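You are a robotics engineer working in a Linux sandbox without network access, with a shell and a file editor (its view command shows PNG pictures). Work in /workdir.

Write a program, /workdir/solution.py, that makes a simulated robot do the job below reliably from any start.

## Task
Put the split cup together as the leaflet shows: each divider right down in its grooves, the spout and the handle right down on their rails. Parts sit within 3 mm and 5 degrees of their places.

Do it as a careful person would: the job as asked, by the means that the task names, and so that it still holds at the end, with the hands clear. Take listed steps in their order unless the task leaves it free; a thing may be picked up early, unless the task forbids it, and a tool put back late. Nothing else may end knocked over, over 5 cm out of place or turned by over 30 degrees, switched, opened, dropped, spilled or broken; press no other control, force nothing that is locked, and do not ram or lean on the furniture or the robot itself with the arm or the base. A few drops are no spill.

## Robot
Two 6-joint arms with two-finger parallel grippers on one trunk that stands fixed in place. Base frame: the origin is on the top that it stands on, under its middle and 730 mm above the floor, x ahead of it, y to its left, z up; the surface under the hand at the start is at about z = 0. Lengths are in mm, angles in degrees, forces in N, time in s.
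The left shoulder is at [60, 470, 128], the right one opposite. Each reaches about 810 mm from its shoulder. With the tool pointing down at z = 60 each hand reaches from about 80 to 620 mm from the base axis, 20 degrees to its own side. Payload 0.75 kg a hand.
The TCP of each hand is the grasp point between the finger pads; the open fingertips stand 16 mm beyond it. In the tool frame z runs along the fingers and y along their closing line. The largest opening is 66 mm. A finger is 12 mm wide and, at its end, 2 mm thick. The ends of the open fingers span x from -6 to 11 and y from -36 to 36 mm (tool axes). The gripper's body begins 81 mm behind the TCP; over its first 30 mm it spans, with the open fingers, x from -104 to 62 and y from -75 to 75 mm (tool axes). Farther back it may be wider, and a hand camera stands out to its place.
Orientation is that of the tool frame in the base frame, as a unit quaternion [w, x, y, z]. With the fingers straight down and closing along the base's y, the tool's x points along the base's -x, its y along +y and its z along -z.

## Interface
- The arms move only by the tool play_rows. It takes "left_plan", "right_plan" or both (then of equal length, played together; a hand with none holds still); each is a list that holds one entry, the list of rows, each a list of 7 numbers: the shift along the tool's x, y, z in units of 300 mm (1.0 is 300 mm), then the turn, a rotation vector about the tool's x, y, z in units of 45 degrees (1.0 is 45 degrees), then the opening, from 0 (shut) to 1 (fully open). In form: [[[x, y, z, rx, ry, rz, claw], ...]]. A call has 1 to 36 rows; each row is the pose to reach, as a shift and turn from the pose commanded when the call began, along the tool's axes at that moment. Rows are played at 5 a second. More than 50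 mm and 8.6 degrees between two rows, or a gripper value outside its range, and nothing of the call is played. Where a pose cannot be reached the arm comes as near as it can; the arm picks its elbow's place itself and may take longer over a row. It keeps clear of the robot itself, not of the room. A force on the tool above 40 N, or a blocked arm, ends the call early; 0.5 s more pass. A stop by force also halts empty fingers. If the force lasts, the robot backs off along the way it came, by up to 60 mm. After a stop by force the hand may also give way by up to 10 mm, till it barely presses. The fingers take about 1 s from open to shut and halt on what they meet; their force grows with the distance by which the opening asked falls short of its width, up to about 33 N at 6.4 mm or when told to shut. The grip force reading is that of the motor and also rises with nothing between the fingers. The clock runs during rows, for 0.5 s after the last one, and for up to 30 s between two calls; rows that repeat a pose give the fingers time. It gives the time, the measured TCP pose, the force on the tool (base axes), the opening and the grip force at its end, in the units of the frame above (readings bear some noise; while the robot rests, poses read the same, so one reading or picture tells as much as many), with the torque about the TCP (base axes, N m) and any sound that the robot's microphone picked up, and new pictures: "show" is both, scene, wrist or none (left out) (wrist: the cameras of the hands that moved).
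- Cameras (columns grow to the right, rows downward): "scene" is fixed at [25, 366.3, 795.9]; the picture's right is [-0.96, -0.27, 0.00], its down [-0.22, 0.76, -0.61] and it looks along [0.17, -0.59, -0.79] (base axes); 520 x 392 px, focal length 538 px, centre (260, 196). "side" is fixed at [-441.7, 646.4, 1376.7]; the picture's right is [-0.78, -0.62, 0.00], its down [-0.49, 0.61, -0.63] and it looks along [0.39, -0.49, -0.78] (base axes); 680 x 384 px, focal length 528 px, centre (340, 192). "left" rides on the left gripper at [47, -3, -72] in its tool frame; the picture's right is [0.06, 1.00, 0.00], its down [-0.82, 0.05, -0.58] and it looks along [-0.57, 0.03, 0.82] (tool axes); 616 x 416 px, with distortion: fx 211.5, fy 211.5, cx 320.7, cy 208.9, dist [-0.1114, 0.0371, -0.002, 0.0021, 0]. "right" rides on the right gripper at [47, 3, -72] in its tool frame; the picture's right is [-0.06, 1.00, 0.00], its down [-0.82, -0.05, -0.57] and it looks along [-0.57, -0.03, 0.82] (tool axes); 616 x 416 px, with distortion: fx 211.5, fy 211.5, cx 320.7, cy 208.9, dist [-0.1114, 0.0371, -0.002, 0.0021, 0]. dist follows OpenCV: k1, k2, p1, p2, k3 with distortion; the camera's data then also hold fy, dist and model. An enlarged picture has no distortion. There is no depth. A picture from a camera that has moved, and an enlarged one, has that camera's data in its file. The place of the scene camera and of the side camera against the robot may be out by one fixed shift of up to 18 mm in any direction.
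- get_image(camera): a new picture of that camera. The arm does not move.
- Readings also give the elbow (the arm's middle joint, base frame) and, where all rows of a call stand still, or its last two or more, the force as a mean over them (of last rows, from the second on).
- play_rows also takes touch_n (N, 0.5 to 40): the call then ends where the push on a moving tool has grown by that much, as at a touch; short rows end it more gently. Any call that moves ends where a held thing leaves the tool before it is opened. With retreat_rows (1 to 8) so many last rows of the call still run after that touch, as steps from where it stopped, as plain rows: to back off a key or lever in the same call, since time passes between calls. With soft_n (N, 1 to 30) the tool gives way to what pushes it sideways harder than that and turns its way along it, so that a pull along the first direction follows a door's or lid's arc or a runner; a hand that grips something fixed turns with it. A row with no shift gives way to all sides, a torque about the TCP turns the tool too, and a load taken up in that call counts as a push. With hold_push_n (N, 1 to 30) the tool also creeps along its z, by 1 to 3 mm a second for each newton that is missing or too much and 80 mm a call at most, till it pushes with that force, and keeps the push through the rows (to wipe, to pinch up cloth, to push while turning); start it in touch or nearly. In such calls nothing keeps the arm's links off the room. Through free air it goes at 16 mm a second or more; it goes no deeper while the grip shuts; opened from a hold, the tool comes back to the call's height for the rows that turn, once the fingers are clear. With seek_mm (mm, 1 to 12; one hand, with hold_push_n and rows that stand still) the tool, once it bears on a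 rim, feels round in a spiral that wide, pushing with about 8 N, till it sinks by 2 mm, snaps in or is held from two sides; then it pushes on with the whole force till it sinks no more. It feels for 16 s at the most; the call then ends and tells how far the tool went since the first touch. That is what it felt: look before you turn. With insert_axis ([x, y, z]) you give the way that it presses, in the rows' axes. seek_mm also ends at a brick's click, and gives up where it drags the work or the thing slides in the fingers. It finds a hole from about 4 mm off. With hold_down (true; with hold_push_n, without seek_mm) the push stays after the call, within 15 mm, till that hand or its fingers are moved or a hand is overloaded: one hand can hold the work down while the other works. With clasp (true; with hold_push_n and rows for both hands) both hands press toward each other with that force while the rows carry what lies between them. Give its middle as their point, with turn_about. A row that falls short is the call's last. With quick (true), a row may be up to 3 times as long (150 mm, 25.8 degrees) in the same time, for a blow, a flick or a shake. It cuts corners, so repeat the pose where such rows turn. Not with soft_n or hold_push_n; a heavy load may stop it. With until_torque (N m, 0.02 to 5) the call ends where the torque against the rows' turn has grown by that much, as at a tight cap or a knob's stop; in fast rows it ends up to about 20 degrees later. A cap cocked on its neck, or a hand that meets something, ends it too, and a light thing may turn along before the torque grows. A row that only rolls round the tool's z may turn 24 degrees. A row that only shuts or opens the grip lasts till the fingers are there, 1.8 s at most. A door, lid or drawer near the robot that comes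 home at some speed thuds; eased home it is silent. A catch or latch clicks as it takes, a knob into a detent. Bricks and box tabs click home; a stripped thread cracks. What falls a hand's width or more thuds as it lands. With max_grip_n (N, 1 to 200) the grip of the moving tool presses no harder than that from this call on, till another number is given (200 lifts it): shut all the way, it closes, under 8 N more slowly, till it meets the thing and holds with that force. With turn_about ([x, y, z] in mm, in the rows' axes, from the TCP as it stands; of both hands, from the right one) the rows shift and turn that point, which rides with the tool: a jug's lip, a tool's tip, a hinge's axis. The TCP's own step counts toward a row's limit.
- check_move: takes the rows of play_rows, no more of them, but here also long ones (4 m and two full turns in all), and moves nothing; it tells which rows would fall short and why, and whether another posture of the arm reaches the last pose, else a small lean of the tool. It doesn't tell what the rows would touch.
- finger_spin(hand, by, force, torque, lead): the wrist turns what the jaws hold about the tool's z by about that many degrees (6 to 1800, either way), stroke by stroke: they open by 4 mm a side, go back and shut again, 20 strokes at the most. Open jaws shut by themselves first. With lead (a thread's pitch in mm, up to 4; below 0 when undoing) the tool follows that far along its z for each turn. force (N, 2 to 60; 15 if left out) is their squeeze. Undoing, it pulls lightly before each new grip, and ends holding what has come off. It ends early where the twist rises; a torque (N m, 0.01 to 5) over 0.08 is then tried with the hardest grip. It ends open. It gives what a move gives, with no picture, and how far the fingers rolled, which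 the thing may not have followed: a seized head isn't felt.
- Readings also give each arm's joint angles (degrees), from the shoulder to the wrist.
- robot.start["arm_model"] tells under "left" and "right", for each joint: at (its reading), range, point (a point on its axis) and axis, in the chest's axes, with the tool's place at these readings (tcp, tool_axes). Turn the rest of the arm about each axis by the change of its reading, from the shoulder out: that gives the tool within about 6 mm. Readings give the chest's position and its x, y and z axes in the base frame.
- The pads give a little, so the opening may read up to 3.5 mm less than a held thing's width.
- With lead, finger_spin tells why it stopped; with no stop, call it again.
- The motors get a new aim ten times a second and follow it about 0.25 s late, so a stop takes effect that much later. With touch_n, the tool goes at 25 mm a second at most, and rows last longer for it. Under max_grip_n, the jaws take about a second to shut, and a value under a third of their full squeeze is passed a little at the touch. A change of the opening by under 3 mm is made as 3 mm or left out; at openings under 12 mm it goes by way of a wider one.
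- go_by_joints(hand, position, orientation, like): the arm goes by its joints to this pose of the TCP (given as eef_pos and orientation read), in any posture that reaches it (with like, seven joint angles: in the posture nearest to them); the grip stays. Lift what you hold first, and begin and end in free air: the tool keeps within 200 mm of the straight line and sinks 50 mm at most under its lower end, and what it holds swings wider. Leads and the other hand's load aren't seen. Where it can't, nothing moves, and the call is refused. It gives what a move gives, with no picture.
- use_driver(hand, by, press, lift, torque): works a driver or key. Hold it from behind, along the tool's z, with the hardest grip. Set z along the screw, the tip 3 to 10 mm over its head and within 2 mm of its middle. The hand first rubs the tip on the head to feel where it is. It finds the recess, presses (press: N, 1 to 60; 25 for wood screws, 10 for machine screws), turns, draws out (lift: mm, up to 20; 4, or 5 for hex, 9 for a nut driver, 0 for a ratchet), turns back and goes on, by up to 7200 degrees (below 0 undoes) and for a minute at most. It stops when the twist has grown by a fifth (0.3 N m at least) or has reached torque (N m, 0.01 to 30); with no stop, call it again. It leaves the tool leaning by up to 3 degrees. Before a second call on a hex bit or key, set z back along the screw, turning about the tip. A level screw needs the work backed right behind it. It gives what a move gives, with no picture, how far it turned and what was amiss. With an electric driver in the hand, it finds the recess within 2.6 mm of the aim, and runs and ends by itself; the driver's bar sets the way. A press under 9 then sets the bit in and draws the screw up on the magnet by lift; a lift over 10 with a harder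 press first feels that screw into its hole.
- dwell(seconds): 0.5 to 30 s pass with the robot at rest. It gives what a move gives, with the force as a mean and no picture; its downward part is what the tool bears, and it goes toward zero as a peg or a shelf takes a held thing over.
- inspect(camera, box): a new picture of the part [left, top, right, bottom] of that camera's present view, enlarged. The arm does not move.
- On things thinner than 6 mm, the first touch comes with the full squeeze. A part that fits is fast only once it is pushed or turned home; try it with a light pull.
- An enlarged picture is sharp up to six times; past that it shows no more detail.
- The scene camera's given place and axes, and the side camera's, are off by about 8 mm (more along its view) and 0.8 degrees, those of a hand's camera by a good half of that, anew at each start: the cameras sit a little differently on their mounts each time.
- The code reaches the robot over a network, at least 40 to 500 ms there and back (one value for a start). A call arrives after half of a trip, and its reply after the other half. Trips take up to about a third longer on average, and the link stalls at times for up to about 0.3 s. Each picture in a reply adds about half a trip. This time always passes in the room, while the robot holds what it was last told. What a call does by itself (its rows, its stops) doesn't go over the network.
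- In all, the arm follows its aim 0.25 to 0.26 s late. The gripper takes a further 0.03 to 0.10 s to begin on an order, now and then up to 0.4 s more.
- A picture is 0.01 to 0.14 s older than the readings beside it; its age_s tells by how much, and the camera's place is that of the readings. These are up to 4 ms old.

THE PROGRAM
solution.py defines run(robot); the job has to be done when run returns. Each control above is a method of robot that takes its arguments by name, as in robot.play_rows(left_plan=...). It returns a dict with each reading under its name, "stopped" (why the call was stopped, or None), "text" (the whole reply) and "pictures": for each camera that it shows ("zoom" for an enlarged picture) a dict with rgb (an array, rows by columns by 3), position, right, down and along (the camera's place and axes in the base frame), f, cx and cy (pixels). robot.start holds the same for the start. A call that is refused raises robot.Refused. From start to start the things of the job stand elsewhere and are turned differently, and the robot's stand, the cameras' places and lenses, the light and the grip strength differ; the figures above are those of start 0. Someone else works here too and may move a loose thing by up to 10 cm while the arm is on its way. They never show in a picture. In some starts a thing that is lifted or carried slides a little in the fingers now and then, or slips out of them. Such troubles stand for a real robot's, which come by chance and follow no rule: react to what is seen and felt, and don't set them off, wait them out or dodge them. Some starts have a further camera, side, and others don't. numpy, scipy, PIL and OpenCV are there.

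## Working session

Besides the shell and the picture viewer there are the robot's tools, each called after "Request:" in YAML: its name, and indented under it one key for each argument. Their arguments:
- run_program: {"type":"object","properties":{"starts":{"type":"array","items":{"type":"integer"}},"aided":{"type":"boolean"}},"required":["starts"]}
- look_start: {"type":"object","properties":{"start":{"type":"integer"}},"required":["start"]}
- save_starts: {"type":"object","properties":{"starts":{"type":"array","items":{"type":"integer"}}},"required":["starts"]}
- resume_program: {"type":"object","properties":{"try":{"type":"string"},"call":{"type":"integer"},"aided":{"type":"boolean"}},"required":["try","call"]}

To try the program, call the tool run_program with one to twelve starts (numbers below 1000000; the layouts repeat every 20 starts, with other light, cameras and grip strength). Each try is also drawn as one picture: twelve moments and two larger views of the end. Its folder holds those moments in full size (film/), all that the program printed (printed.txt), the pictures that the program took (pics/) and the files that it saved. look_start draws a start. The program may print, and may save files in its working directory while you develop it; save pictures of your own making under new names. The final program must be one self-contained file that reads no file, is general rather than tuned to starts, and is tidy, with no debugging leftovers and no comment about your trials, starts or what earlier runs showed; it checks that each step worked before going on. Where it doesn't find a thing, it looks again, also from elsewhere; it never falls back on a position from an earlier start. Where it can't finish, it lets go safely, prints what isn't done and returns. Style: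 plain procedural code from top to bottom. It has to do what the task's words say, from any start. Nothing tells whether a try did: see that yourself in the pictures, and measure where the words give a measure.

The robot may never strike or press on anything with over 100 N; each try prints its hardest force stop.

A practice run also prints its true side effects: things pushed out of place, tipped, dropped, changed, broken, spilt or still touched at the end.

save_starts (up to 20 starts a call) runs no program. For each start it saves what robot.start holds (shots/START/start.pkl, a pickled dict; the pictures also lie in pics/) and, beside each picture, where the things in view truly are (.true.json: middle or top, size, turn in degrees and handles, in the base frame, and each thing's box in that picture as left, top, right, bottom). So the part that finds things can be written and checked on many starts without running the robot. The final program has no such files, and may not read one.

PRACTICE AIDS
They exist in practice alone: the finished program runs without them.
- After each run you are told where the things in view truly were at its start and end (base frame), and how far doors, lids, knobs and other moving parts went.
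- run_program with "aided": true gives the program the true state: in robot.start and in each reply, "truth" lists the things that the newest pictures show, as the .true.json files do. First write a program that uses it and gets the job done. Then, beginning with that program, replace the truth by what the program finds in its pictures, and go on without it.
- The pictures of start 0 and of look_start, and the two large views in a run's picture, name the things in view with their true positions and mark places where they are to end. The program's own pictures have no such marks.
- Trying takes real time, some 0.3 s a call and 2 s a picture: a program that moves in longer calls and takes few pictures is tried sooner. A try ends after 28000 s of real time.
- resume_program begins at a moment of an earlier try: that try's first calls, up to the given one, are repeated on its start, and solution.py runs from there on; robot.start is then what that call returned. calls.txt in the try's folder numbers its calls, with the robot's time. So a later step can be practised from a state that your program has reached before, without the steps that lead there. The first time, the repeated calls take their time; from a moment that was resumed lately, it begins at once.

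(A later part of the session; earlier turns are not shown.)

```bash
cd /workdir && cat src/00_head.py src/10_geometry.py src/15_kit.py
```

```text
"""Puts the split cup together in the leaflet's order: wide, medium and narrow dividers, spout, handle.

The shapes of the parts are fitted to the edges in enlarged pictures. The cup serves to calibrate both
arms. Each part is measured in the fingers, steered in, let go, pressed down if need be, and checked.
Lengths are in mm and angles in degrees; a pose is a 4 x 4 matrix in the base frame.
"""
import itertools
import pickle, time, traceback  #dbg

import cv2
import numpy as np
from numpy.linalg import inv, norm
from scipy.optimize import least_squares
from scipy.spatial import ConvexHull
from scipy.spatial.transform import Rotation

UP = np.array([0.0, 0.0, 1.0])
CHANCE = np.random.default_rng(0)


# ---------------------------------------------------------------- frames

def frame(place=(0, 0, 0), axes=np.eye(3)):
    pose = np.eye(4)
    pose[:3, :3], pose[:3, 3] = axes, place
    return pose


def shift(x, y, z):
    return frame((x, y, z))


def turn(axis, degrees):
    i, j = {"x": (1, 2), "y": (2, 0), "z": (0, 1)}[axis]
    pose = np.eye(4)
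    pose[i, i] = pose[j, j] = np.cos(np.radians(degrees))
    pose[j, i] = np.sin(np.radians(degrees))
    pose[i, j] = -pose[j, i]
    return pose


def carry(pose, points):
    return np.asarray(points, float) @ pose[:3, :3].T + pose[:3, 3]


def unit(vectors):
    return vectors / (norm(vectors, axis=-1, keepdims=True) + 1e-12)


def twist(steps, centre):
    """Motions from rows of (shift in mm, rotation vector in degrees about centre)."""
    steps = np.asarray(steps, float)
    poses = np.tile(np.eye(4), steps.shape[:-1] + (1, 1))
    poses[..., :3, :3] = Rotation.from_rotvec(steps[..., 3:], degrees=True).as_matrix()
    poses[..., :3, 3] = steps[..., :3] + centre - (poses[..., :3, :3] @ np.asarray(centre, float)[..., None])[..., 0]
    return poses


def offset(pose, goal, point=(0, 0, 0)):
    """The shift of a point of the pose, and the turn, that lead to the goal."""
    spin = Rotation.from_matrix(goal[:3, :3] @ pose[:3, :3].T).as_rotvec(degrees=True)
    return np.r_[carry(goal, point) - carry(pose, point), spin]


def heading(pose):
    return np.degrees(np.arctan2(pose[1, 0], pose[0, 0]))


# ---------------------------------------------------------------- shapes

def slab(x0, x1, y0, y1, z):
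    return [[x, y, z] for x in (x0, x1) for y in (y0, y1)]


def box(x0, x1, y0, y1, z0, z1):
    return slab(x0, x1, y0, y1, z0) + slab(x0, x1, y0, y1, z1)


def plate(half_outline, half_thickness):
    return [[s * x, y, z] for x, z in half_outline for s in (-1, 1) for y in (-half_thickness, half_thickness)]


def depth_outside(planes, points):
    """For each point, how far it lies outside the nearest of some convex solids (below 0: inside)."""
    heights = points @ planes[..., :3].reshape(-1, 3).T + planes[..., 3].ravel()
    return heights.reshape(len(points), *planes.shape[:2]).max(2).min(1)


def shape(solids, plain=(), rings=(), spacing=2.0):
    """A union of convex solids: their planes, and points along the edges that a picture can show.

    Plain solids only hide and block. A ring (radius, height, outward sign) is an edge of a bright rim.
    """
    planes, edges, cloud = [], [], []
    lumps = [np.array(solid, float) for solid in list(solids) + list(plain)]
    for number, corners in enumerate(lumps):
        hull = ConvexHull(corners)
        faces = hull.equations[np.unique(hull.equations.round(2), axis=0, return_index=True)[1]]
        planes.append(faces)
        cloud.extend(corners[hull.vertices])
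        for i, k in itertools.product(range(len(hull.simplices)), range(3)):
            j = hull.neighbors[i, k]
            one, other = hull.equations[i, :3], hull.equations[j, :3]
            a, b = corners[np.delete(hull.simplices[i], k)]
            length = norm(b - a)
            if j < i or one @ other > 0.995 or length < 1.2:
                continue
            count = max(1, round(length / (spacing if length < 15 * spacing else 2 * spacing)))
            for part in (np.arange(count) + 0.5) / count:
                cloud.append(a + part * (b - a))
                if number < len(solids):
                    edges.append([cloud[-1], unit(b - a), one, other, np.zeros(3)])
    most = max(len(faces) for faces in planes)
    planes = np.array([np.resize(faces, (most, 4)) for faces in planes])
    edges = np.array(edges).reshape(-1, 5, 3)
    for one, other in ((2, 3), (3, 2)):
        inward = edges[:, other] - edges[:, one] * (edges[:, one] * edges[:, other]).sum(1, keepdims=True)
        edges = edges[depth_outside(planes, edges[:, 0] + 0.15 * edges[:, one] - 0.05 * inward) > 0]
    for (radius, height, sign), angle in itertools.product(rings, np.radians(np.arange(0, 360, 2.5))):
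        out = np.array([np.cos(angle), np.sin(angle), 0])
        edges = np.vstack([edges, [[radius * out + height * UP, np.cross(UP, out), UP, sign * out, -sign * out]]])
    cloud = np.array(cloud)
    low, high = cloud.min(0), cloud.max(0)
    grid = np.stack(np.meshgrid(*np.linspace(low + 0.5, high - 0.5, 13).T), -1).reshape(-1, 3)
    return {"lumps": lumps, "planes": planes, "edges": edges, "cloud": cloud, "inside": grid[depth_outside(planes, grid) < -0.3],
            "low": low, "high": high, "middle": (low + high) / 2, "radius": norm(high - low) / 2}


def gap(one, other, far=40):
    """About how far apart two placed shapes, each a (shape, pose), are; at most far."""
    least = norm(carry(one[1], one[0]["middle"]) - carry(other[1], other[0]["middle"])) - one[0]["radius"] - other[0]["radius"]
    if least > far:
        return far
    least, between = far, inv(other[1]) @ one[1]
    for form, points in ((other[0], carry(between, one[0]["cloud"])), (one[0], carry(inv(between), other[0]["cloud"]))):
        points = points[np.maximum(form["low"] - points, points - form["high"]).max(1) < least]
        if len(points):
            least = min(least, depth_outside(form["planes"], points).min())
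    return least


def clearance(ones, others, far=40, hopeless=-5):
    """The least gap between two sets of placed shapes, at most far; the search ends once it is hopeless."""
    for one, other in itertools.product(ones, others):
        far = gap(one, other, far)
        if far < hopeless:
            break
    return far


def prism(radius, z0, z1):
    return [[radius * np.cos(a), radius * np.sin(a), z] for a in np.radians(np.arange(0, 360, 15)) for z in (z0, z1)]


def cup_shape():
    """Origin under the middle of the cup; the grooves run along y, and the spout's rail is at +y."""
    solids = []
    for (groove, inner), side, end in itertools.product(
            ((0, 35.9), (13, 33.3), (-13, 33.3), (26, 25.3), (-26, 25.3)), (-1, 1), (-1, 1)):
        outer = np.sqrt(42.5 ** 2 - (groove + 3.2 * side) ** 2)
        solids.append([[groove + side * x, end * y, z] for y in (inner, outer)
                       for x, z in ((1.8, 3), (4.4, 3), (1.8, 75), (3.7, 79), (4.4, 79))])
    for end, half, stop, top in ((1, 5.5, 50, 74), (-1, 8, 18, 66)):
        solids.append(box(-half, half, 48.5 * end, 52.5 * end, stop, top - 4)
                      + slab(2 - half, half - 2, 49.7 * end, 51.3 * end, top))
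        solids.append(box(-3, 3, 43 * end, 49.5 * end, stop, top - 4) + slab(-1.5, 1.5, 43 * end, 49.5 * end, top))
        solids.append(box(-9, 9, 42.5 * end, 56 * end, 0, stop))
    wall = [[[r * np.cos(a), r * np.sin(a), z] for r in (41.1, 44) for a in np.radians([at, at + 15]) for z in (0, 79.9)]
            for at in range(0, 360, 15)]
    nest = [box(45 * s, 55 * s, -20, 20, 0, 12) for s in (-1, 1)] + [box(-20, 20, 46 * s, 66 * s, 0, 12) for s in (-1, 1)]
    return shape(solids, wall + nest, rings=((44, 80, 1), (40.9, 80, -1)))


def divider_shape(width):
    """Origin in the middle of the lower edge; the plate lies in x and z."""
    half = width / 2
    return shape([plate([(half - 2, 0), (half, 3), (half, 75)], 1.5), plate([(13, 70), (13, 89), (9, 93)], 1.5)])


def channel(slot, wall, z0, z1):
    """The T-slot that slides on a rail; origin under the middle of the slot, the cup's side at -x."""
    back, side = 2.5 + wall, slot + wall
    solids = [box(2.5, back, -side, side, z0, z1)]
    for s in (-1, 1):
        solids += [box(-back, back, s * slot, s * side, z0, z1), box(-back, -2.5, s * 3.5, s * side, z0, z1)]
    return solids


def spout_shape():
    walls = [box(-5.5, -5.5, 16 * s, 18.6 * s, 27, 40) + box(19.5, 19.5, 6 * s, 8.6 * s, 27, 34) for s in (-1, 1)]
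    floor = box(-5.5, -5.5, -18.6, 18.6, 27, 30) + box(19.5, 19.5, -8.6, 8.6, 27, 30)
    return shape(channel(5.9, 3, 0, 28) + walls + [floor], spacing=1.5)


def handle_shape():
    """A little under its true size, as its rounded edges show it."""
    loop = [box(4.5, 39.2, -7.75, 7.75, *ends) for ends in ((0.45, 7.7), (44.3, 51.55))] + [box(29.7, 39.2, -7.75, 7.75, 7, 45)]
    return shape(channel(8.45, 2.85, 0.45, 51.55) + loop, spacing=1.5)


CUP = cup_shape()
CUP_OUTSIDE = shape([prism(44.3, 0, 80), box(-5.5, 5.5, 43, 52.5, 50, 74), box(-9, 9, 43, 56, 0, 50), box(-8, 8, -52.5, -43, 18, 66),
                     box(-9, 9, -56, -43, 0, 18), box(-55, 55, -20, 20, 0, 12), box(-20, 20, -66, 66, 0, 12)], spacing=3)
BOARD_TOP = 11.0
BOARD = shape([box(-105, 145, -280, 280, -BOARD_TOP, 0)], spacing=3)
PEG = shape([box(89, 101, 78, 84, 0, 17)], spacing=3)
STAND = shape([box(-24, 24, -8, 8, 0, 24)], spacing=4)
TABLE = shape([box(-200, 900, -900, 900, -200, 0)], spacing=200)
LEAFLET = shape([slab(0, 3, -210, 210, 4) + slab(148, 151, -210, 210, 262)], spacing=5)
POLE = shape([prism(46, 0, 75), slab(-28, 28, -25, 25, 70) + slab(-215, -160, -25, 25, 620)], spacing=12)

WALLS = shape([box(-700, 600, -900, -638, -100, 900), box(390, 600, -900, 900, -100, 900)], spacing=400)
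PEDESTAL = shape([prism(95, -128, 0), prism(135, -128, -110), box(-200, 0, -70, 70, -128, -50)], spacing=50)

FINGERS = {side: shape([slab(-3.5, 8, 0, 2 * side, 17) + slab(-21, 18, 3 * side, 23 * side, -25)
                        + slab(-31, 31, 4.5 * side, 28 * side, -45) + slab(-23, 23, 7 * side, 27 * side, -70)]) for side in (-1, 1)}
PALM = shape([box(-25, 25, -76, 76, -101, -68), box(25, 62, -11, 11, -92, -67), box(-110, -25, -23, 23, -137, -88),
              box(-45, 28, -36, 36, -220, -101)], spacing=10)
FOREARM = shape([box(-32, 32, -40, 40, -35, 325)], spacing=12)
UPPER_ARM = shape([box(-75, 35, -40, 40, 0, 335)], spacing=15)


# ---------------------------------------------------------------- the parts, in the leaflet's order

def grip(axis, x0, x1, y0, y1, z0, z1, cost=0):
    """A block of a part that the fingers can close on, along this axis of the part."""
    axes = np.roll(np.eye(3), 1 - "xyz".index(axis), axis=1)
    size = np.array([x1 - x0, y1 - y0, z1 - z0]) @ axes
    return {"frame": frame(((x0 + x1) / 2, (y0 + y1) / 2, (z0 + z1) / 2), axes), "size": size, "cost": cost}


def new_part(name, form, colour, seat, entry, twins, grips):
    """seat: its place on the cup. entry: how far above that it meets its groove or rail. twins: its symmetries."""
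    return {"name": name, "form": form, "colour": colour, "seat": seat, "entry": entry, "twins": [np.eye(4)] + twins,
            "grips": grips, "pose": None, "seated": False}


def new_divider(size, colour, width, groove):
    half = width / 2
    grips = [grip("y", -9, 9, -1.5, 1.5, 81, 93), grip("x", -13, 13, -1.5, 1.5, 80, 90, 30), grip("y", -6, 6, -1.5, 1.5, 0, 12, 30)]
    for x in (6 - half, half - 6):
        grips += [grip("y", x - 6, x + 6, -1.5, 1.5, z, z + 12, 25) for z in (2, 32, 63)]
    return new_part(size + " divider", divider_shape(width), colour, shift(groove, 0, 4) @ turn("z", 90), 76, [turn("z", 180)], grips)


SPOUT_GRIPS = [grip("y", -5.5, -1.5, -18.6, 18.6, 28, 40), grip("y", -5.5, 5.5, -8.9, 8.9, 0, 16, 5),
               grip("x", -5.5, 5.5, -8.9, 8.9, 0, 16, 8), grip("x", -5.5, 19.5, -8.6, 8.6, 27, 33, 15),
               grip("z", -5.5, 5.5, -8.9, 8.9, 0, 30, 15),
               grip("z", -5.5, 3, 12.5, 18.6, 27, 40, 20), grip("z", -5.5, 3, -18.6, -12.5, 27, 40, 20),
               grip("z", 11, 19.5, 6, 11, 27, 37, 20), grip("z", 11, 19.5, -11, -6, 27, 37, 20)]
HANDLE_GRIPS = [grip("y", -5.5, 5.5, -11.5, 11.5, 36, 52), grip("y", 10, 32, -7.9, 7.9, 44.3, 52, 4),
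                grip("y", 30, 39.9, -7.9, 7.9, 18, 34, 8), grip("x", -5.5, 39.9, -7.9, 7.9, 38, 52, 12),
                grip("x", 30, 39.9, -7.9, 7.9, 18, 34, 12), grip("z", 12, 24, -7.9, 7.9, 44.3, 52, 10),
                grip("z", 12, 28, -7.9, 7.9, 0, 52, 12)]
PARTS = [new_divider("wide", "teal", 81, 0),
         new_divider("medium", "yellow", 75.7, 13), new_divider("medium", "yellow", 75.7, -13),
         new_divider("narrow", "red", 59.8, 26), new_divider("narrow", "red", 59.8, -26),
         new_part("spout", spout_shape(), "blue", shift(0, 50.5, 50) @ turn("z", 90), 24, [], SPOUT_GRIPS),
         new_part("handle", handle_shape(), "black", shift(0, -50.5, 18) @ turn("z", -90), 48,
                  [shift(0, 0, 52) @ turn("x", 180)], HANDLE_GRIPS)]
```

```bash
cd /workdir && cat src/70_handling.py src/90_run.py
```

```text
# ---------------------------------------------------------------- taking a part and putting it in

def fit_near(part, pose, views, spread, doubt=(6, 6, 6, 6, 6, 6)):
    """The part's pose near an expected one, and the share of its edges found; 0 if the colours there speak against it."""
    form, samples = part["form"], {other["colour"]: [] for other in PARTS}
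    pose, share = fit(form, scatter(pose, spread, carry(pose, form["middle"]), 1500), views, doubt, blurs=(8, 4, 2), tries=5)
    points = carry(pose, form["inside"])
    for view in views:
        spots = pixels(view, points)
        shown = within(view, spots) & ~hidden(view["screens"], view["pose"][:3, 3], points)
        for colour, found in samples.items():
            found.extend(read_map(coloured(view, colour), spots[None])[0][shown])
    filled = {colour: np.sum(found) / max(len(found), 40) for colour, found in samples.items()}
    log("    fit", part["name"], [v["n"] for v in views], round(share, 2), "filled", len(samples["red"]), np.array(list(filled.values())))  #dbg
    FITS.append((part["name"], [v["n"] for v in views], [inv(v["pose"]) @ pose for v in views], share))  #dbg
    return pose, share * (filled[part["colour"]] > 0.2 or share > 0.75 and max(filled.values()) <= 0.2)


def cup_view(arm, part, centre, radius):
    """A picture of the part and the cup; the camera's place in it is corrected by the cup. None if that fails."""
    cup = cup_pose()
    view = snap(arm["name"], centre, radius)
    if view is None:
        return None
    others = lying_about(part)
    itself = [(part["form"], tool(holder) @ holder["grasp"]) for holder in ARMS.values() if holder["load"]] or [(part["form"], seats(part)[0])]
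    view["screens"] = view["robot"] + others + itself
    guesses = scatter(cup, [1.5, 1.5, 1, 0.3, 0.3, 0.1], carry(cup, 80 * UP), 500)
    pose, share = fit_cup(view, guesses, [3, 3, 2, 0.5, 0.5, 2], (-2, -1, 0, 1, 2), blurs=(6, 3))
    log("    cup", arm["name"], view["n"], round(share, 2), offset(cup, pose, 80 * UP))  #dbg
    FITS.append(("cup", [view["n"]], [inv(view["pose"]) @ pose], share))  #dbg
    if share < 0.55 or norm(offset(cup, pose, 80 * UP)[:3]) > 8:
        return None
    view = moved(view, cup @ inv(pose))
    return dict(view, screens=view["robot"] + others + [(CUP, cup)], play=0.15)


def moved(view, motion):
    return dict(view, pose=motion @ view["pose"], **{key: [(form, motion @ pose) for form, pose in view[key]] for key in ("robot", "screens")})


def withdraw(arm):
    """Straight back along the tool's axis, to above all things."""
    if not move(arm, backed_out(tool(arm)), pace=9):
        for _ in range(6):
            if carry(tool(arm), TIP)[2] < SAFE - 8:
                move(arm, shift(0, 0, 25) @ tool(arm), pace=9)


def let_go(arm, opening):
    set_fingers(arm, opening)
    follow(arm, [joints(arm)])
    arm["load"] = None
    withdraw(arm)


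def holds(arm):
    """Whether the shut fingers still have something between them."""
    follow(arm, [joints(arm)] * 5)
    if arm["width"] < 0.8:
        log("  nothing in the fingers", arm["width"])  #dbg
        arm["load"] = None
    return arm["load"] is not None


def close_on(arm, part, pose, grasp, opening, more=()):
    """Looks again from just in front of the part and shuts the fingers on it. False if it has gone, or was missed."""
    form, hand = part["form"], pose @ grasp["hand"]
    floor, things = surroundings(part)
    if not travel(arm, reach(arm, backed_out(hand))):
        return False
    views = []
    for aside in (30, 0):
        for over in (hand @ shift(0, aside, -back) for back in (45, 60, 80, 110)):
            if reach(arm, over) is not None and clearance(fingers(over, 66) + [(PALM, over)], floor + things + list(more) + [(form, pose)]) > 8:
                move(arm, over, rest=2)
                set_fingers(arm, 66)
                break
        views += [dict(view, play=0.1) for view in [look_at(arm["name"], part, carry(pose, form["middle"]), 10)] if view]
    spread, doubt = ([2] * 6, [4] * 6) if more else ([2.5, 2.5, 1, 1, 1, 2], [4, 4, 1, 1, 1, 3])
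    seen, share = fit_near(part, pose, views, spread, doubt) if views else (None, 0)
    if share < 0.55:
        log("  not where it was", share)  #dbg
        withdraw(arm)
        return False
    log("  before grasp", offset(pose, seen, form["middle"]))  #dbg
    hand = twist(offset(pose, seen, form["middle"]) * ([1] * 6 if more else [1, 1, 1, 0, 0, 1]), carry(pose, form["middle"])) @ hand
    going = set_fingers(arm, opening)
    for back, pace, near in ((24, 9, 1.0), (7, 5, 0.8), (0, 3, 0.7)):
        going = going and move(arm, hand @ shift(0, 0, -back), pace=pace, rest=1)
        if going:
            settle(arm, hand @ shift(0, 0, -back), TIP, near, 5)
    miss = offset(tool(arm), hand, TIP)
    if going and grasp["bite"] < 5 and not more:
        follow(arm, [angles_for(arm, shift(0, 0, -2.5) @ hand)] * 2)
    if going and norm(miss[:3]) < 5:
        set_fingers(arm, 0)
        follow(arm, [joints(arm)] * 3)
    log("  grasp miss", miss, "width", arm["width"], "of", grasp["width"], arm["force"])  #dbg
    if not max(0.8, grasp["width"] - 7) < arm["width"] < grasp["width"] + 3:
        let_go(arm, opening)
        return False
    slip = carry(inv(tool(arm)), carry(hand, TIP)) - TIP
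    arm["load"], arm["grasp"], arm["hold"] = part, shift(slip[0], 0, slip[2]) @ inv(grasp["hand"]), grasp
    return True


def take(part, plan):
    """Takes the part from where it lies and lifts it above all things."""
    arm, (first, last) = plan["arm"], plan["lift"]
    park(other_arm(arm))
    if close_on(arm, part, part["pose"], plan["grasp"], plan["opening"]):
        correction = shift(*tool(arm)[:2, 3] - (plan["pose"] @ plan["grasp"]["hand"])[:2, 3], 0)
        if not (move(arm, correction @ first, pace=5) and move(arm, last, pace=12)):
            withdraw(arm)


def held_pose(arm):
    return tool(arm) @ arm["grasp"]


def measure_in_hand(arm, part, sights, spread):
    """Updates where the part sits in the fingers. sights: pictures, each with the tool's pose at its time."""
    views = [moved(view, tool(arm) @ inv(then)) for view, then in sights if view]
    if not views:
        return False
    expected = held_pose(arm)
    pose, share = fit_near(part, expected, views, spread)
    if share < 0.6:
        pose, share = pose_from_blobs(part, views, carry(expected, part["form"]["middle"]))
        if share < 0.66:
            return False
        pose = min((pose @ twin for twin in part["twins"]), key=lambda option: norm(offset(expected, option)[3:]))
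    log("  in hand", round(share, 2), offset(expected, pose))  #dbg
    arm["grasp"] = inv(tool(arm)) @ pose
    arm["hold"] = dict(arm["hold"], hand=inv(arm["grasp"]))
    return True


def hand_over(giver, part, way):
    """The other hand looks at the part, takes it in the air, and the first lets go. True if that was done."""
    taker = other_arm(giver)
    set_fingers(taker, 66)
    park(taker)
    if not travel(giver, reach(giver, way["meeting"] @ giver["hold"]["hand"])):
        return False
    points, sights = carry(held_pose(giver), part["form"]["cloud"][::20]), []
    for turn_by in (-35, 35):
        wish = turn("z", turn_by + CHANCE.uniform(-10, 10))[:3, :3] @ -(way["meeting"] @ way["grasp"]["hand"])[:3, 2]
        if vantage(taker, points, unit(wish * [1, 1, 0.3]), 200):
            sights.append((look_at(taker["name"], part, points.mean(0)), tool(giver)))
    if not measure_in_hand(giver, part, sights, [3, 3, 3, 4, 4, 4]):
        return False
    holder = body(dict(giver, load=None), joints(giver))
    comes = way_in(taker, part, held_pose(giver) @ way["grasp"]["hand"], way["grasp"], holder)
    log("  hand over", comes, way["grasp"]["width"], way["letting go"])  #dbg
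    if not comes or not close_on(taker, part, held_pose(giver), way["grasp"], comes[1], holder):
        return False
    let_go(giver, way["letting go"])
    park(giver)
    return True


def set_down(arm, part):
    """Sets the held part on an open place of the board, if it can be as it was taken, and lets go."""
    park(other_arm(arm))
    attitudes = [part["taken as"]] + resting_poses(part["form"]) + [turn("y", 180) @ arm["grasp"]]
    for height, attitude in itertools.product((0, 15), attitudes):
        way = setting_down(arm, part, arm["hold"], attitude, height)
        if way and travel(arm, reach(arm, way["lift"][1])):
            hand = way["pose"] @ arm["hold"]["hand"]
            move(arm, way["lift"][0], pace=12)
            move(arm, shift(0, 0, 4) @ hand, pace=5)
            settle(arm, shift(0, 0, 4) @ hand, TIP, 1.5, 4)
            move(arm, shift(0, 0, -1) @ hand, pace=2, rest=1)
            let_go(arm, way["opening"])
            return True
    return False


def watch_points(part, pose):
    return np.r_[carry(pose, part["form"]["cloud"][::len(part["form"]["cloud"]) // 30]), carry(cup_pose(), RIM[::24, 0] + UP)]


def look_at_cup(arm, part, pose):
    points = watch_points(part, pose)
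    centre = (points.min(0) + points.max(0)) / 2
    return cup_view(arm, part, centre, norm(points - centre, axis=1).max() + 6)


def watch(arm, part, pose, turn_by, avoid=()):
    """A picture of the part at this pose, with the cup's rim, by this arm from a side of its choice."""
    azimuth = np.sign(arm["shoulder"][1]) * (90 + turn_by)
    if vantage(arm, watch_points(part, pose), direction(azimuth, 38), 205, but=part, avoid=avoid):
        return look_at_cup(arm, part, pose)
    return None


def foot(part, seat):
    """The point of the part that goes in first."""
    return carry(inv(seat), seats(part)[0][:3, 3])


def lower(arm, part, seat, short):
    """Leads the part into its groove or onto its rail, and down. Gives how far above its seat it stays."""
    lead = carry(arm["grasp"], foot(part, seat))

    def height():
        return (carry(tool(arm), lead) - carry(seat, foot(part, seat)))[2]

    frames = chain(arm, joints(arm))
    drop = jacobian(frames, carry(frames[6], lead))[2, 1]
    follow(arm, [joints(arm) + np.eye(6)[1] * (part["entry"] - 8 - height()) / drop * share for share in (0.25, 0.5, 0.75, 1, 1)])
    log("    entered", round(height(), 1), offset(held_pose(arm), seat, foot(part, seat)), arm["force"])  #dbg
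    stalls = 0
    while height() > short + 1.5 and stalls < 2 and not arm["stopped"]:
        before = height()
        step = min(6 if before > part["entry"] - 12 else 12, before - short)
        move(arm, shift(0, 0, before - step - 3 * stalls) @ seat @ inv(arm["grasp"]), pace=4, rest=1)
        stalls = stalls + 1 if before - height() < 0.3 * step else 0
        log("    down", round(height(), 1), offset(held_pose(arm), seat, foot(part, seat)), arm["force"], arm["width"])  #dbg
    return height()


def line_up(arm, part, seat):
    """Brings the held part to just over its groove or rail; one for a rail passes the rim a little outside."""
    lead, hand = carry(arm["grasp"], foot(part, seat)), seat @ inv(arm["grasp"])
    outward = unit(part["seat"][:3, 3] * [0, 1, 0]) @ cup_pose()[:3, :3].T
    over_rim = max(part["entry"] + 7, 89 - part["seat"][2, 3])
    going = move(arm, shift(*2.5 * outward) @ hovering(part, seat) @ inv(arm["grasp"]))
    for height in sorted({over_rim, part["entry"] + 7}, reverse=True):
        goal = shift(*height * UP + 2.5 * outward) @ hand
        going = going and move(arm, goal, pace=7, rest=1)
        if going:
            settle(arm, goal, lead, 1.0, 4)
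    goal = shift(*(part["entry"] + 4) * UP + 0.4 * outward) @ hand
    if going:
        settle(arm, goal, lead, 0.8, 5)
    return going, 0.4 * outward


def still_held_so(arm, part, seat):
    """A last look just over the seat, which sharpens the part's place in the fingers. False if it has slid there."""
    before, lead = arm["grasp"], foot(part, seat)
    view = look_at_cup(other_arm(arm), part, held_pose(arm))
    if view and measure_in_hand(arm, part, [(view, tool(arm))], [1, 1, 1, 1, 1, 1]):
        slid = offset(tool(arm) @ before, held_pose(arm), lead)
        ray = unit(carry(held_pose(arm), lead) - view["pose"][:3, 3])
        slid[:3] -= 0.5 * ray * (ray @ slid[:3])
        if norm(slid[:3]) > 2.5 or norm(slid[3:]) > 2:
            return False
        arm["grasp"] = inv(tool(arm)) @ twist(0.7 * slid, carry(tool(arm) @ before, lead)) @ tool(arm) @ before
    return True


def put_in(arm, part, way, variety):
    """Takes the held part over its seat, measures it in the fingers and lowers it. True once it is let go there."""
    eye, seat = other_arm(arm), way["seat"]
    over = hovering(part, seat) @ arm["hold"]["hand"]
    if route(arm, reach(arm, over)) is None:
        park(eye)
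    if not travel(arm, reach(arm, over)):
        return False
    postures = [angles_for(arm, shift(0, 0, height) @ over) for height in np.linspace(0, seat[2, 3] - hovering(part, seat)[2, 3], 3)]
    reserved = [piece for angles in postures for piece in body(arm, angles, 50)]
    sights = [(watch(eye, part, held_pose(arm), turn_by + variety, reserved), tool(arm)) for turn_by in (60, 0)]
    way = measure_in_hand(arm, part, sights, [2, 2, 2, 3, 3, 3]) and seating(arm, part, arm["hold"], seat)
    if not way:
        log("  not measured, or can't seat", way is None)  #dbg
        return False
    going, aside = line_up(arm, part, seat)
    if going and still_held_so(arm, part, seat):
        settle(arm, shift(*(part["entry"] + 3.5) * UP + aside) @ seat @ inv(arm["grasp"]), carry(arm["grasp"], foot(part, seat)))
        in_line = norm(offset(held_pose(arm), seat, foot(part, seat))[:2]) < 3
        if in_line and lower(arm, part, seat, way["short"]) < max(way["short"] + 6, part["entry"] - 20):
            let_go(arm, way["opening"])
            return True
    move(arm, shift(0, 0, SAFE - carry(held_pose(arm), foot(part, seat))[2]) @ tool(arm), pace=7, rest=2)
    return False


def how_it_sits(part, eye):
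    """The part's pose at or over its seat, or upright elsewhere in the cup; None if it isn't there."""
    seat = seats(part)[0]
    park(other_arm(eye))
    for turns in ((0, 60), (-30, 30)):
        views = list(filter(None, (watch(eye, part, shift(0, 0, 12) @ seat, turn_by) for turn_by in turns)))
        for asides in ([0], np.arange(-30, 31, 6.5) - part["seat"][0, 3]) if views else ():
            guesses = [shift(*aside * cup_pose()[:3, 0] + height * UP) @ seat for aside in asides for height in (0, 10, 22)
                       if aside == 0 or "divider" in part["name"] and height < 22]
            fits = [fit_near(part, guess, views, [0.5, 0.5, 4, 0.5, 0.5, 0.5]) for guess in guesses]
            pose, share = max((result for result in fits if not occupied(part, result[0])), key=lambda result: result[1], default=(seat, 0))
            log("  sits", part["name"], round(share, 2), offset(seat, pose, part["form"]["middle"]))  #dbg
            if share > (0.6 if len(asides) == 1 else 0.7):
                return pose
    return None


def at_seat(part, pose, higher=0):
    """Whether the part is on its seat, or in line with it and at most so much higher."""
    error = min((offset(seat, pose, part["form"]["middle"]) for seat in seats(part)), key=lambda error: norm(error[3:]))
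    return norm(error[:2]) < 2.2 and -2.2 < error[2] < 2.2 + higher and norm(error[3:]) < 3.5


def press(arm, hand, high, firmly, motion=(0, 0, 0)):
    """Feels down with the shut fingertips, from so far above this pose, till the arm gives by firmly mm; then pulls sideways."""
    park(other_arm(arm))
    set_fingers(arm, 0)
    pressed = shift(0, 0, high + 5) @ hand
    if travel(arm, reach(arm, backed_out(pressed))) and move(arm, pressed, pace=7):
        settle(arm, pressed, TIP, 1, 5)
        while offset(pressed, tool(arm), TIP)[2] < firmly and offset(pressed, hand, TIP)[2] < firmly + 8 and not arm["stopped"]:
            pressed = shift(0, 0, -2.5) @ pressed
            move(arm, pressed, pace=4, rest=1)
        log("  pressed", offset(tool(arm), hand, TIP), offset(pressed, tool(arm), TIP)[2], arm["force"])  #dbg
        if norm(motion) and not arm["stopped"]:
            follow(arm, line(arm, pressed, shift(*motion) @ pressed, 4) or [joints(arm)], rest=2)
            log("  pulled", offset(tool(arm), shift(*motion) @ hand, TIP), arm["force"])  #dbg
        move(arm, shift(0, 0, 8) @ tool(arm), pace=4)
    withdraw(arm)


def press_down(part, pose):
    """Pushes a part that stands too high down to its seat."""
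    top = carry(seats(part)[0], {"spout": (0, 0, 30), "handle": (4, 0, 52)}.get(part["name"], (0, 0, 93)))
    for arm, hand in itertools.islice(touches(part, top, (0, 10, 20)), 1):
        press(arm, hand, offset(seats(part)[0], pose, part["form"]["middle"])[2], 8)


def check_seat(part, eye):
    """Looks whether the part sits right down, presses it down if it doesn't, and notes where it is."""
    pose = how_it_sits(part, eye)
    if pose is not None and not at_seat(part, pose) and at_seat(part, pose, part["entry"] - 8):
        press_down(part, pose)
        pose = how_it_sits(part, eye)
    part["seated"] = pose is not None and at_seat(part, pose)
    part["pose"] = seats(part)[0] if part["seated"] else pose


def go_on_with(arm, part, failures):
    """The next thing to do with a held part: to put it in, to pass it to the other hand, or to set it down."""
    way = seating(arm, part, arm["hold"]) if failures < 4 else None
    if way is None or way["cost"] + arm["hold"]["cost"] > 140:
        other = handing_on(arm, part, arm["hold"], {name: best_seatings(one, part) for name, one in ARMS.items()})
        way = cheapest([other, way and dict(way, cost=way["cost"] + arm["hold"]["cost"])])
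    log("NEXT", arm["name"], way and {k: round(v) for k, v in way.items() if k in ("cost", "short", "opening", "letting go")}, "t", MOVES[-1][1])  #dbg
    if way is None or failures > 6:
        return set_down(arm, part)
    if "meeting" in way:
        return hand_over(arm, part, way)
    if not put_in(arm, part, way, (0, 20, -20, 10)[failures]):
        return False
    check_seat(part, other_arm(arm))
    return True


INJECT = 1  #dbg
plain_follow = follow  #dbg
def follow(arm, path, opening=None, rest=0):  #dbg
    part = arm["load"]  #dbg
    if INJECT and part and not part.get("dropped") and opening is None and not other_arm(arm)["load"]:  #dbg
        rng = np.random.default_rng(int(MOVES[-1][1] * 10))  #dbg
        part.setdefault("slip after", rng.uniform(5, 130) if rng.uniform() < 0.4 else rng.uniform(130, 400))  #dbg
        places = [chain(arm, q)[6][:3, 3] for q in [joints(arm)] + list(path)]; way = np.cumsum(norm(np.diff(places, axis=0), axis=1))  #dbg
        if way[-1] > part["slip after"]:  #dbg
            part["dropped"] = True  #dbg
            plain_follow(arm, path[:1 + int(np.argmax(way > part["slip after"]))]); log("INJECT", part["name"], carry(held_pose(arm), part["form"]["middle"]) - cup_pose()[:3, 3])  #dbg
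            set_fingers(arm, arm["width"] + 14); follow(arm, [joints(arm)] * 3); set_fingers(arm, 0); follow(arm, [joints(arm)] * 3); arm["stopped"] = "left"  #dbg
            return False  #dbg
        part["slip after"] -= way[-1]  #dbg
    return plain_follow(arm, path, opening, rest)  #dbg


def holder():
    return next((arm for arm in ARMS.values() if arm["load"]), None)


def pick_up(part):
    """Takes the part, or shifts it so that it can be taken; its place is unknown after either."""
    plan = plan_for(part)
    log("PLAN", part["name"], plan and (plan["arm"]["name"], round(plan["cost"]), "w", plan["grasp"]["width"], "bite", round(plan["grasp"]["bite"]), "slant", round(slant(part["pose"] @ plan["grasp"]["hand"])), "open", plan["opening"], plan["then"] and list(plan["then"])[1]), "t", MOVES[-1][1], "cpu", round(time.process_time()))  #dbg
    part["taken as"] = part["pose"]
    if plan:
        take(part, plan)
    else:
        plan = plan_stroke(part)
        log("DRAG", plan and (plan[0]["name"], round(slant(plan[1])), carry(plan[1], TIP), plan[2]))  #dbg
        if plan:
            press(*plan[:2], 2, 4, plan[2])
    part["pose"] = None


def fit_part(part):
    """One step of the leaflet, tried till it holds. True if the part sits in its place."""
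    failures = 0
    for _ in range(30):
        arm = holder()
        if part["seated"]:
            break
        if arm and holds(arm):
            failures = 0 if go_on_with(arm, part, failures) else failures + 1
        elif arm:
            over_cup = norm((held_pose(arm) - cup_pose())[:2, 3]) < 75
            withdraw(arm)
            if over_cup:
                check_seat(part, other_arm(arm))
            find_parts([other for other in PARTS if not other["seated"] and (other is not part or part["pose"] is None)])
        elif part["pose"] is None and not find_parts([part]):
            check_seat(part, nearer_arm(cup_pose()[:3, 3]))
            if part["pose"] is None:
                break
        elif at_seat(part, part["pose"], part["entry"] - 8) and failures < 2:
            check_seat(part, nearer_arm(cup_pose()[:3, 3]))
            failures += 1
        else:
            pick_up(part)
            failures = 0
    return part["seated"]


# ---------------------------------------------------------------- the job

def get_bearings():
    """Finds the cup, calibrates the arms, and finds the leaflet and the parts. Gives what went wrong, or None."""
    for arm in ARMS.values():
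        park(arm)
    cup, views = find_cup(), []
    if cup is None:
        return "the cup wasn't found"
    place_cup(cup)
    for arm in ARMS.values():
        views += calibrate_on_cup(arm)
        if len(arm["sightings"]) < 4:
            return "the %s arm couldn't be calibrated" % arm["name"]
        move_cup(shift(*-np.mean([one["errors"][6:8] for one in ARMS.values() if one["sightings"]], axis=0), 0), views)
        park(arm)
    place_cup(max((cup_pose() @ turn("z", angle) for angle in (0, 180)),
                  key=lambda pose: sum(refine(CUP, pose, [view], [1, 1, 1, 0.3, 0.3, 0.3], (3, 3))[1] for view in views)))
    log("cup at", cup_pose()[:3, 3], heading(cup_pose()))  #dbg
    wide = look_over_all()
    leaflet = find_leaflet(wide)
    if leaflet is None:
        wide = wide + look_over_all(35)
        leaflet = find_leaflet(wide)
    if leaflet is not None:
        ROOM["leaflet"] = LEAFLET, leaflet
    find_parts(PARTS, wide)
    return None


def run(robot):
    try:  #dbg
        run_job(robot)  #dbg
    except Exception:  #dbg
        log(traceback.format_exc())  #dbg
    for part in PARTS: part.pop("grasps", None)  #dbg
    pickle.dump((MOVES, PICS, ARMS, ROOM, PARTS, FITS, WHITE), open("log.pkl", "wb"))  #dbg
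def run_job(robot):  #dbg
    ROBOT["is"] = robot
    for name in ("left", "right"):
        ARMS[name] = new_arm(robot.start, name)
    take_readings(robot.start)
    for arm in ARMS.values():
        arm["order"] = arm["read"] - sag(arm, arm["read"])
    trouble = get_bearings()
    for part in PARTS if trouble is None else ():
        if not fit_part(part):
            trouble = "the %s couldn't be fitted" % part["name"]
            break
    for arm in ARMS.values():
        if arm["load"]:
            set_down(arm, arm["load"])
        park(arm)
    missing = [part["name"] for part in PARTS if not part["seated"]]
    print("Not done, as %s. Still out: %s." % (trouble, ", ".join(missing)) if missing else "The cup is put together.")
    log("END", trouble, missing)  #dbg
```

```bash
cd /workdir && cat src/60_planning.py
```

```text
# ---------------------------------------------------------------- choosing a grasp

TIP = np.array([2.3, 0, 17])
SAFE = COVER_TOP + 18
SHUT = {"width": 0, "spares": [2]}
BALL = shape([prism(2, 5, 9)])


def grasps(part):
    """All ways in which the fingers fit on the part: the tool's pose in the part's frame, and how far they may open."""
    if "grasps" not in part:
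        part["grasps"], itself = [], [(part["form"], np.eye(4))]
        twins = [twin for twin in part["twins"] if twin[2, 2] < 0] + [np.eye(4)]
        for place, angle, deep, flip in itertools.product(part["grips"], range(0, 360, 10), (7, 4, 1.4, -2), (0, 180)):
            width, way = place["size"][1], turn("y", angle)
            bite = deep + (place["size"] / 2 / (abs(way[:3, 2]) + 1e-6)).min()
            hand = place["frame"] @ way @ turn("z", flip) @ shift(-TIP[0], 0, deep - TIP[2])
            if bite < 2.5 or clearance(fingers(hand, width + 1), itself, 1) < 0.2 or gap((PALM, hand), itself[0], 31) < 30:
                continue
            spares = [spare for spare in (18, 11, 6) if width + spare <= 66 and all(
                clearance(fingers(hand @ shift(0, 0, -back), width + spare), itself, 3) > 2 for back in (0, 8, 20))]
            part["grasps"] += [{"hand": twin @ hand, "place": place, "width": width, "spares": spares, "bite": bite,
                                "cost": place["cost"] + 120 / bite + 2 * (7 - deep)} for twin in twins if spares]
    return part["grasps"]


def slant(pose):
    return np.degrees(np.arccos(np.clip(-pose[2, 2], -1, 1)))


def strain(arm, pose, lean=1):
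    """A cost for a leaning tool and for joints near their ends; infinite where the pose is out of reach."""
    angles = reach(arm, pose) if lean * slant(pose) < 62 else None
    if angles is None:
        return np.inf
    return lean * (0.2 * slant(pose) + 0.008 * slant(pose) ** 2) + 60 / (1.5 + leeway(arm, angles) / 2)


def surroundings(part):
    """What the part may lie on, and all else that the hand has to keep off when it is down among the things."""
    floor, things = [ROOM["table"], ROOM["board"]], []
    level = 0 if part["pose"] is None else carry(part["pose"], part["form"]["cloud"])[:, 2].min()
    for form, pose in [piece for name, piece in ROOM.items() if name not in ("table", "board", "cover")] + lying_about(part):
        (floor if level > 20 and carry(pose, form["cloud"])[:, 2].max() < level + 2 else things).append((form, pose))
    return floor, things


def backed_out(hand):
    """The pose back along the tool's axis at which the fingertips are above all things."""
    return hand @ shift(0, 0, -max(60, (SAFE + 8 - carry(hand, TIP)[2]) / max(-hand[2, 2], 0.4)))


def way_in(arm, part, hand, grasp, more=()):
    """The cost of the straight way along the tool's axis to or from this pose, and the opening for it; or None."""
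    floor, things = surroundings(part)
    things, best = things + list(more), None
    for spare in grasp["spares"]:
        opening = grasp["width"] + spare
        under = clearance(fingers(hand, opening), floor, 8)
        way = (piece for back in (0, 6, 14, 25, 45, 70) for piece in fingers(hand @ shift(0, 0, -back), opening))
        beside = under > -0.3 and clearance(way, things, 10, 1.5)
        if beside > 1.5:
            best = min(filter(None, (best, (12 / (under + 1) + 30 / beside + 90 / spare, opening))))
    if best is None:
        return None
    far = norm(backed_out(hand)[:3, 3] - hand[:3, 3])
    postures = [reach(arm, hand @ shift(0, 0, -back)) for back in (0, 12, 30, *np.arange(far, 40, -30))]
    if any(angles is None for angles in postures) or np.ptp(postures, axis=0).max() > 90:
        return None
    room = clearance((piece for angles in postures for piece in body(dict(arm, load=None), angles)[2:]), floor + things, 25, 9)
    return (best[0] + 150 / room, best[1]) if room > 9 else None


def way_up(arm, part, pose, hand):
    """Stops for the tool that lift the part from this pose to above all things; None if there are none."""
    _, things = surroundings(part)
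    first = 31 if pose[2, 2] > 0.99 else 14
    rise = max(first, SAFE - min(carry(pose, part["form"]["cloud"])[:, 2].min(), carry(hand, TIP)[2] - 8))
    near = min(2, clearance([(part["form"], pose)], things, 3) - 0.5)
    for rest in (UP, hand[:3, 2] / hand[2, 2]):
        motions = [shift(*first * UP + rest * (rise - first) * share) for share in (0, 0.25, 0.5, 0.75, 1)]
        postures = [reach(arm, motion @ hand) for motion in motions]
        if all(angles is not None for angles in postures) and np.ptp(postures, axis=0).max() < 90 and all(
                clearance(body(dict(arm, load=None), angles, 10), things, 3) > 1.5
                and clearance([(part["form"], motion @ pose)], things, 3) > near
                for angles, motion in zip(postures, motions)):
            return [motions[0] @ hand, motions[-1] @ hand]
    return None


def taking(arm, part, grasp, pose):
    """How this grasp would take the part at this pose, or set it down there; None if it can't."""
    hand = pose @ grasp["hand"]
    way = strain(arm, hand) < np.inf and way_in(arm, part, hand, grasp)
    lift = way and way_up(arm, part, pose, hand)
    if not lift:
        return None
    return {"cost": way[0] + strain(arm, hand), "arm": arm, "grasp": grasp, "pose": pose, "opening": way[1], "lift": lift}


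def seats(part):
    return [cup_pose() @ part["seat"] @ twin for twin in part["twins"]]


def hovering(part, seat):
    return shift(0, 0, SAFE - BOARD_TOP - part["seat"][2, 3]) @ seat


def seating(arm, part, grasp, seat=None):
    """How this grasp would put the part on its seat: the height to let go at, and the opening; None if it can't."""
    _, things = surroundings(part)
    ways = []
    for seat in seats(part) if seat is None else [seat]:
        hand = seat @ grasp["hand"]
        effort = max(strain(arm, hand), strain(arm, hovering(part, seat) @ grasp["hand"]))
        for short in (1, 5, 10, 16, 24, 34) if effort < np.inf else ():
            if part["entry"] - short < 12 or ways and 3 * short + effort + 12 > min(way["cost"] for way in ways):
                break
            way = way_in(arm, part, shift(0, 0, short) @ hand, grasp)
            if way and all(clearance(fingers(shift(0, 0, short + more) @ hand, grasp["width"]), things, 2) > 1.5 for more in (8, 20, 40)):
                ways.append({"cost": way[0] + effort + 3 * short, "arm": arm, "grasp": grasp, "seat": seat, "short": short, "opening": way[1]})
    return cheapest(ways)


def cheapest(ways):
    return min(filter(None, ways), key=lambda way: way["cost"], default=None)


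def best_seatings(arm, part):
    """Some of the best grasps of this arm for seating the part, with a few for each grip."""
    offers = [(grasp["cost"] + min(strain(arm, seat @ grasp["hand"]) for seat in seats(part)), grasp) for grasp in grasps(part)]
    ways = []
    for effort, grasp in sorted(offers, key=lambda offer: offer[0]):
        if effort < 120 and sum(way["grasp"]["place"] is grasp["place"] for way in ways) < 14:
            ways += filter(None, [seating(arm, part, grasp)])
    return sorted(ways, key=lambda way: way["cost"] + way["grasp"]["cost"])


def meetings(giver, first, second):
    """Poses of a part in the air at which two hands, given in its frame, would come to it from their own sides."""
    across = unit(first[:3, 2] - second[:3, 2])
    up = unit(np.cross(across, np.cross(across, first[:3, 2] + second[:3, 2] + 0.01 * first[:3, 0])))
    back = inv(frame((first[:3, 3] + second[:3, 3]) / 2, np.c_[across, np.cross(up, across), up]))
    side = np.sign(giver["shoulder"][1])
    return [shift(x, 0, z) @ turn("z", -side * azimuth) @ turn("y", pitch) @ turn("x", roll) @ back for x, z, azimuth, pitch, roll in
            itertools.product((210, 280), (190, 240), range(50, 131, 20), (-20, 0, 20), range(0, 360, 30))]


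def room_between(one, other):
    """How far two hands are apart that have these grasps on a part; 0 if they come from the same side."""
    if one["hand"][:3, 2] @ other["hand"][:3, 2] > 0.5:
        return 0
    return clearance(*(fingers(grasp["hand"], grasp["width"] + grasp["spares"][-1]) + [(PALM, grasp["hand"])]
                       for grasp in (one, other)), 16, 3)


def passing(giver, part, grasp, ways, room):
    """How the part would go from this grasp into the other hand, with the grasp of one of these ways; None if it can't."""
    taker = other_arm(giver)
    for way in ways:
        new = way["grasp"]
        if room_between(grasp, new) < room:
            continue
        offers = [(strain(giver, pose @ grasp["hand"], 0) + strain(taker, pose @ new["hand"], 0) + CHANCE.uniform(0, 2), pose)
                  for pose in meetings(giver, grasp["hand"], new["hand"])]
        for effort, pose in sorted(offers, key=lambda offer: offer[0])[:12]:
            if effort == np.inf:
                break
            holds = [body(dict(arm, load=None), reach(arm, pose @ one["hand"]), one["width"]) for arm, one in ((giver, grasp), (taker, new))]
            comes = way_in(taker, part, pose @ new["hand"], new, holds[0])
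            goes = comes and way_in(giver, part, pose @ grasp["hand"], grasp, holds[1])
            if goes and clearance(holds[0] + holds[1] + [(part["form"], pose)], [ROOM["cover"]]) > 15:
                return {"cost": 30 + way["cost"] + new["cost"] + 0.5 * (effort + comes[0] + goes[0]), "meeting": pose,
                        "grasp": new, "opening": comes[1], "letting go": goes[1]}
    return None


def handing_on(giver, part, grasp, seatings):
    """How the part would go into the other hand, which seats it or else gives it back in a better grasp; None if it can't."""
    taker = other_arm(giver)
    between = itertools.islice((new for new in sorted(grasps(part), key=lambda new: new["cost"]) if room_between(grasp, new) > 15), 0, 60, 3)
    backs = ((passing(taker, part, new, seatings[giver["name"]], 6), new) for new in between)
    return (passing(giver, part, grasp, seatings[taker["name"]], 5)
            or passing(giver, part, grasp, ({"cost": back["cost"], "grasp": new} for back, new in backs if back), 6)
            or passing(giver, part, grasp, seatings[taker["name"]], 3))


def setting_down(arm, part, grasp, attitude, height):
    """How the part would be let go in this attitude, so high over the most open place on the board; None if it can't."""
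    form, things = part["form"], surroundings(part)[1]
    places = [carry(cup_pose(), (x, y, 0)) for x in range(-60, 101, 20) for y in range(-220, 221, 20)]
    places.sort(key=lambda place: 0.05 * norm(place[:2] - [240, 0]) - clearance([(BALL, frame(place))], things, form["radius"] + 15))
    lying = frame(axes=attitude[:3, :3])
    lying = shift(*-carry(lying, form["middle"])[:2], height - carry(lying, form["cloud"])[:, 2].min()) @ lying
    for place in places[:40]:
        poses = [frame(place) @ turn("z", angle) @ lying for angle in range(0, 360, 30)]
        way = cheapest(taking(arm, part, grasp, pose) for pose in poses if clearance([(form, pose)], things, 6) > 5)
        if way:
            return way
    return None


def plan_for(part):
    """The best way to take the part: with a grasp that seats it, or else one from which the other hand can take it."""
    offers = [(grasp["cost"] + strain(arm, part["pose"] @ grasp["hand"]), arm, grasp) for arm in ARMS.values() for grasp in grasps(part)]
    offers = [(cost, min(strain(arm, seat @ grasp["hand"]) for seat in seats(part)), arm, grasp) for cost, arm, grasp in offers if cost < np.inf]
    plans = []
    for first, second, arm, grasp in sorted(offers, key=lambda offer: offer[0] + offer[1]):
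        take = second < np.inf and len(plans) < 16 and taking(arm, part, grasp, part["pose"])
        then = take and seating(arm, part, grasp)
        if then:
            plans.append(dict(take, cost=grasp["cost"] + take["cost"] + then["cost"], then=then))
    if plans and cheapest(plans)["cost"] < 170:
        return cheapest(plans)
    takes = (taking(arm, part, grasp, part["pose"]) for _, _, arm, grasp in sorted(offers, key=lambda offer: offer[0]))
    takes = list(itertools.islice(filter(None, takes), 100))
    seatings, passes = {name: takes and best_seatings(arm, part) for name, arm in ARMS.items()}, 0
    for take in sorted(takes, key=lambda take: take["cost"] + take["grasp"]["cost"])[:25]:
        then = passes < 4 and handing_on(take["arm"], part, take["grasp"], seatings)
        plans.append(dict(take, cost=take["grasp"]["cost"] + take["cost"] + (then["cost"] if then else 999), then=then))
        passes += bool(then)
    return cheapest(plans)


def touches(part, point, leans):
    """The arms and poses that put the shut fingertips on this point, the easiest first."""
    hands = [frame(point) @ turn("z", azimuth) @ turn("y", 180 - lean) @ turn("z", azimuth + spin) @ shift(*-TIP)
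             for lean in leans for azimuth in range(0, 360, 45 if lean else 360) for spin in (0, 90, 180, 270)]
    offers = sorted(((strain(arm, hand), arm, hand) for arm in ARMS.values() for hand in hands), key=lambda offer: offer[0])
    return ((arm, hand) for effort, arm, hand in offers if effort < np.inf and way_in(arm, part, hand, SHUT))


def dragged(part, motion):
    """The part's pose after it was pulled so far; one that leant on something lies flat then. None if it can't get there."""
    form, pose = part["form"], part["pose"]
    points, things = carry(pose, form["cloud"]), surroundings(part)[1]
    things = things + [ROOM["board"]] * int(points[:, 2].max() < BOARD_TOP + 1 or points[:, 2].min() < 5 and "divider" not in part["name"])
    now = min(clearance([(form, pose)], things, 1), 0) - 1.5
    if any(clearance([(form, shift(*share * motion) @ pose)], things, 1) < now for share in (0.1, 0.2, 0.4, 0.6, 0.8)):
        return None
    pose = shift(*motion) @ levelled(form, pose)
    pose = shift(0, 0, -height_over_floor(form, pose)) @ pose
    return pose if clearance([(form, pose)], things, 5) > 4 else None


def trouble_at(part, pose):
    """About what it would cost to take the part at this pose; 300 if it can't be taken."""
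    offers = [(grasp["cost"] + strain(arm, pose @ grasp["hand"]), arm, grasp) for arm in ARMS.values() for grasp in grasps(part)
              if slant(pose @ grasp["hand"]) < 35]
    ways = (taking(arm, part, grasp, pose) for _, arm, grasp in sorted(offers, key=lambda offer: offer[0])[:60])
    return next((way["cost"] for way in ways if way), 300)


def drags(part):
    """Strokes (cost, start, motion) with the fingertips on top of the part; the cheap ones end where it can be taken."""
    form, pose = part["form"], part["pose"]
    points = carry(pose, form["inside"])
    top = points[(points[:, 2] - 0.9 * norm((points - carry(pose, form["middle"]))[:, :2], axis=1)).argmax()] + 1.5 * UP
    for length, azimuth in itertools.product((25, 45, 70, 100, 140), range(0, 360, 20)):
        motion = length * direction(azimuth, 0)
        there = dragged(part, motion)
        if there is not None:
            cost = trouble_at(part, there)
            cost += (0.2 if cost < 300 else -0.1) * length + CHANCE.uniform(0, 15)
            yield cost - clearance([(form, there)], surroundings(part)[1], 25), top, motion


def pushes(part):
    """Strokes (cost, start, motion) along the board that turn a flat part by one of its corners."""
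    form, pose = part["form"], part["pose"]
    middle, corners = carry(pose, form["middle"]), carry(pose, np.concatenate(form["lumps"]))
    for sense in (1, -1) if corners[:, 2].max() < BOARD_TOP + 6 else ():
        cost = min(trouble_at(part, twist([0, 0, 0, 0, 0, sense * angle], middle) @ pose) + angle for angle in (30, 60, 90))
        for spoke, length in itertools.product((corners[::2] - middle) * [1, 1, 0], (65, 45)):
            along = sense * np.cross(UP, unit(spoke))
            start = middle + spoke - 7 * unit(spoke) - 22 * along - UP
            if clearance([(BALL, shift(*start - 7 * UP))], [(form, pose)]) > 6:
                yield min(cost + 80, 280) - 0.5 * length + CHANCE.uniform(0, 15), start, length * along


def plan_stroke(part):
    """How a part that can't be gripped as it lies would be pulled away or turned: (arm, hand, motion) or None."""
    for _, start, motion in sorted([*drags(part), *pushes(part)], key=lambda stroke: stroke[0])[:50]:
        for arm, hand in touches(part, start, (0, 15, 30, 45)):
            if all(way_in(arm, part, shift(*share * motion) @ hand, SHUT) for share in (0.25, 0.5, 0.75, 1)):
                return arm, hand, motion
    return None
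```

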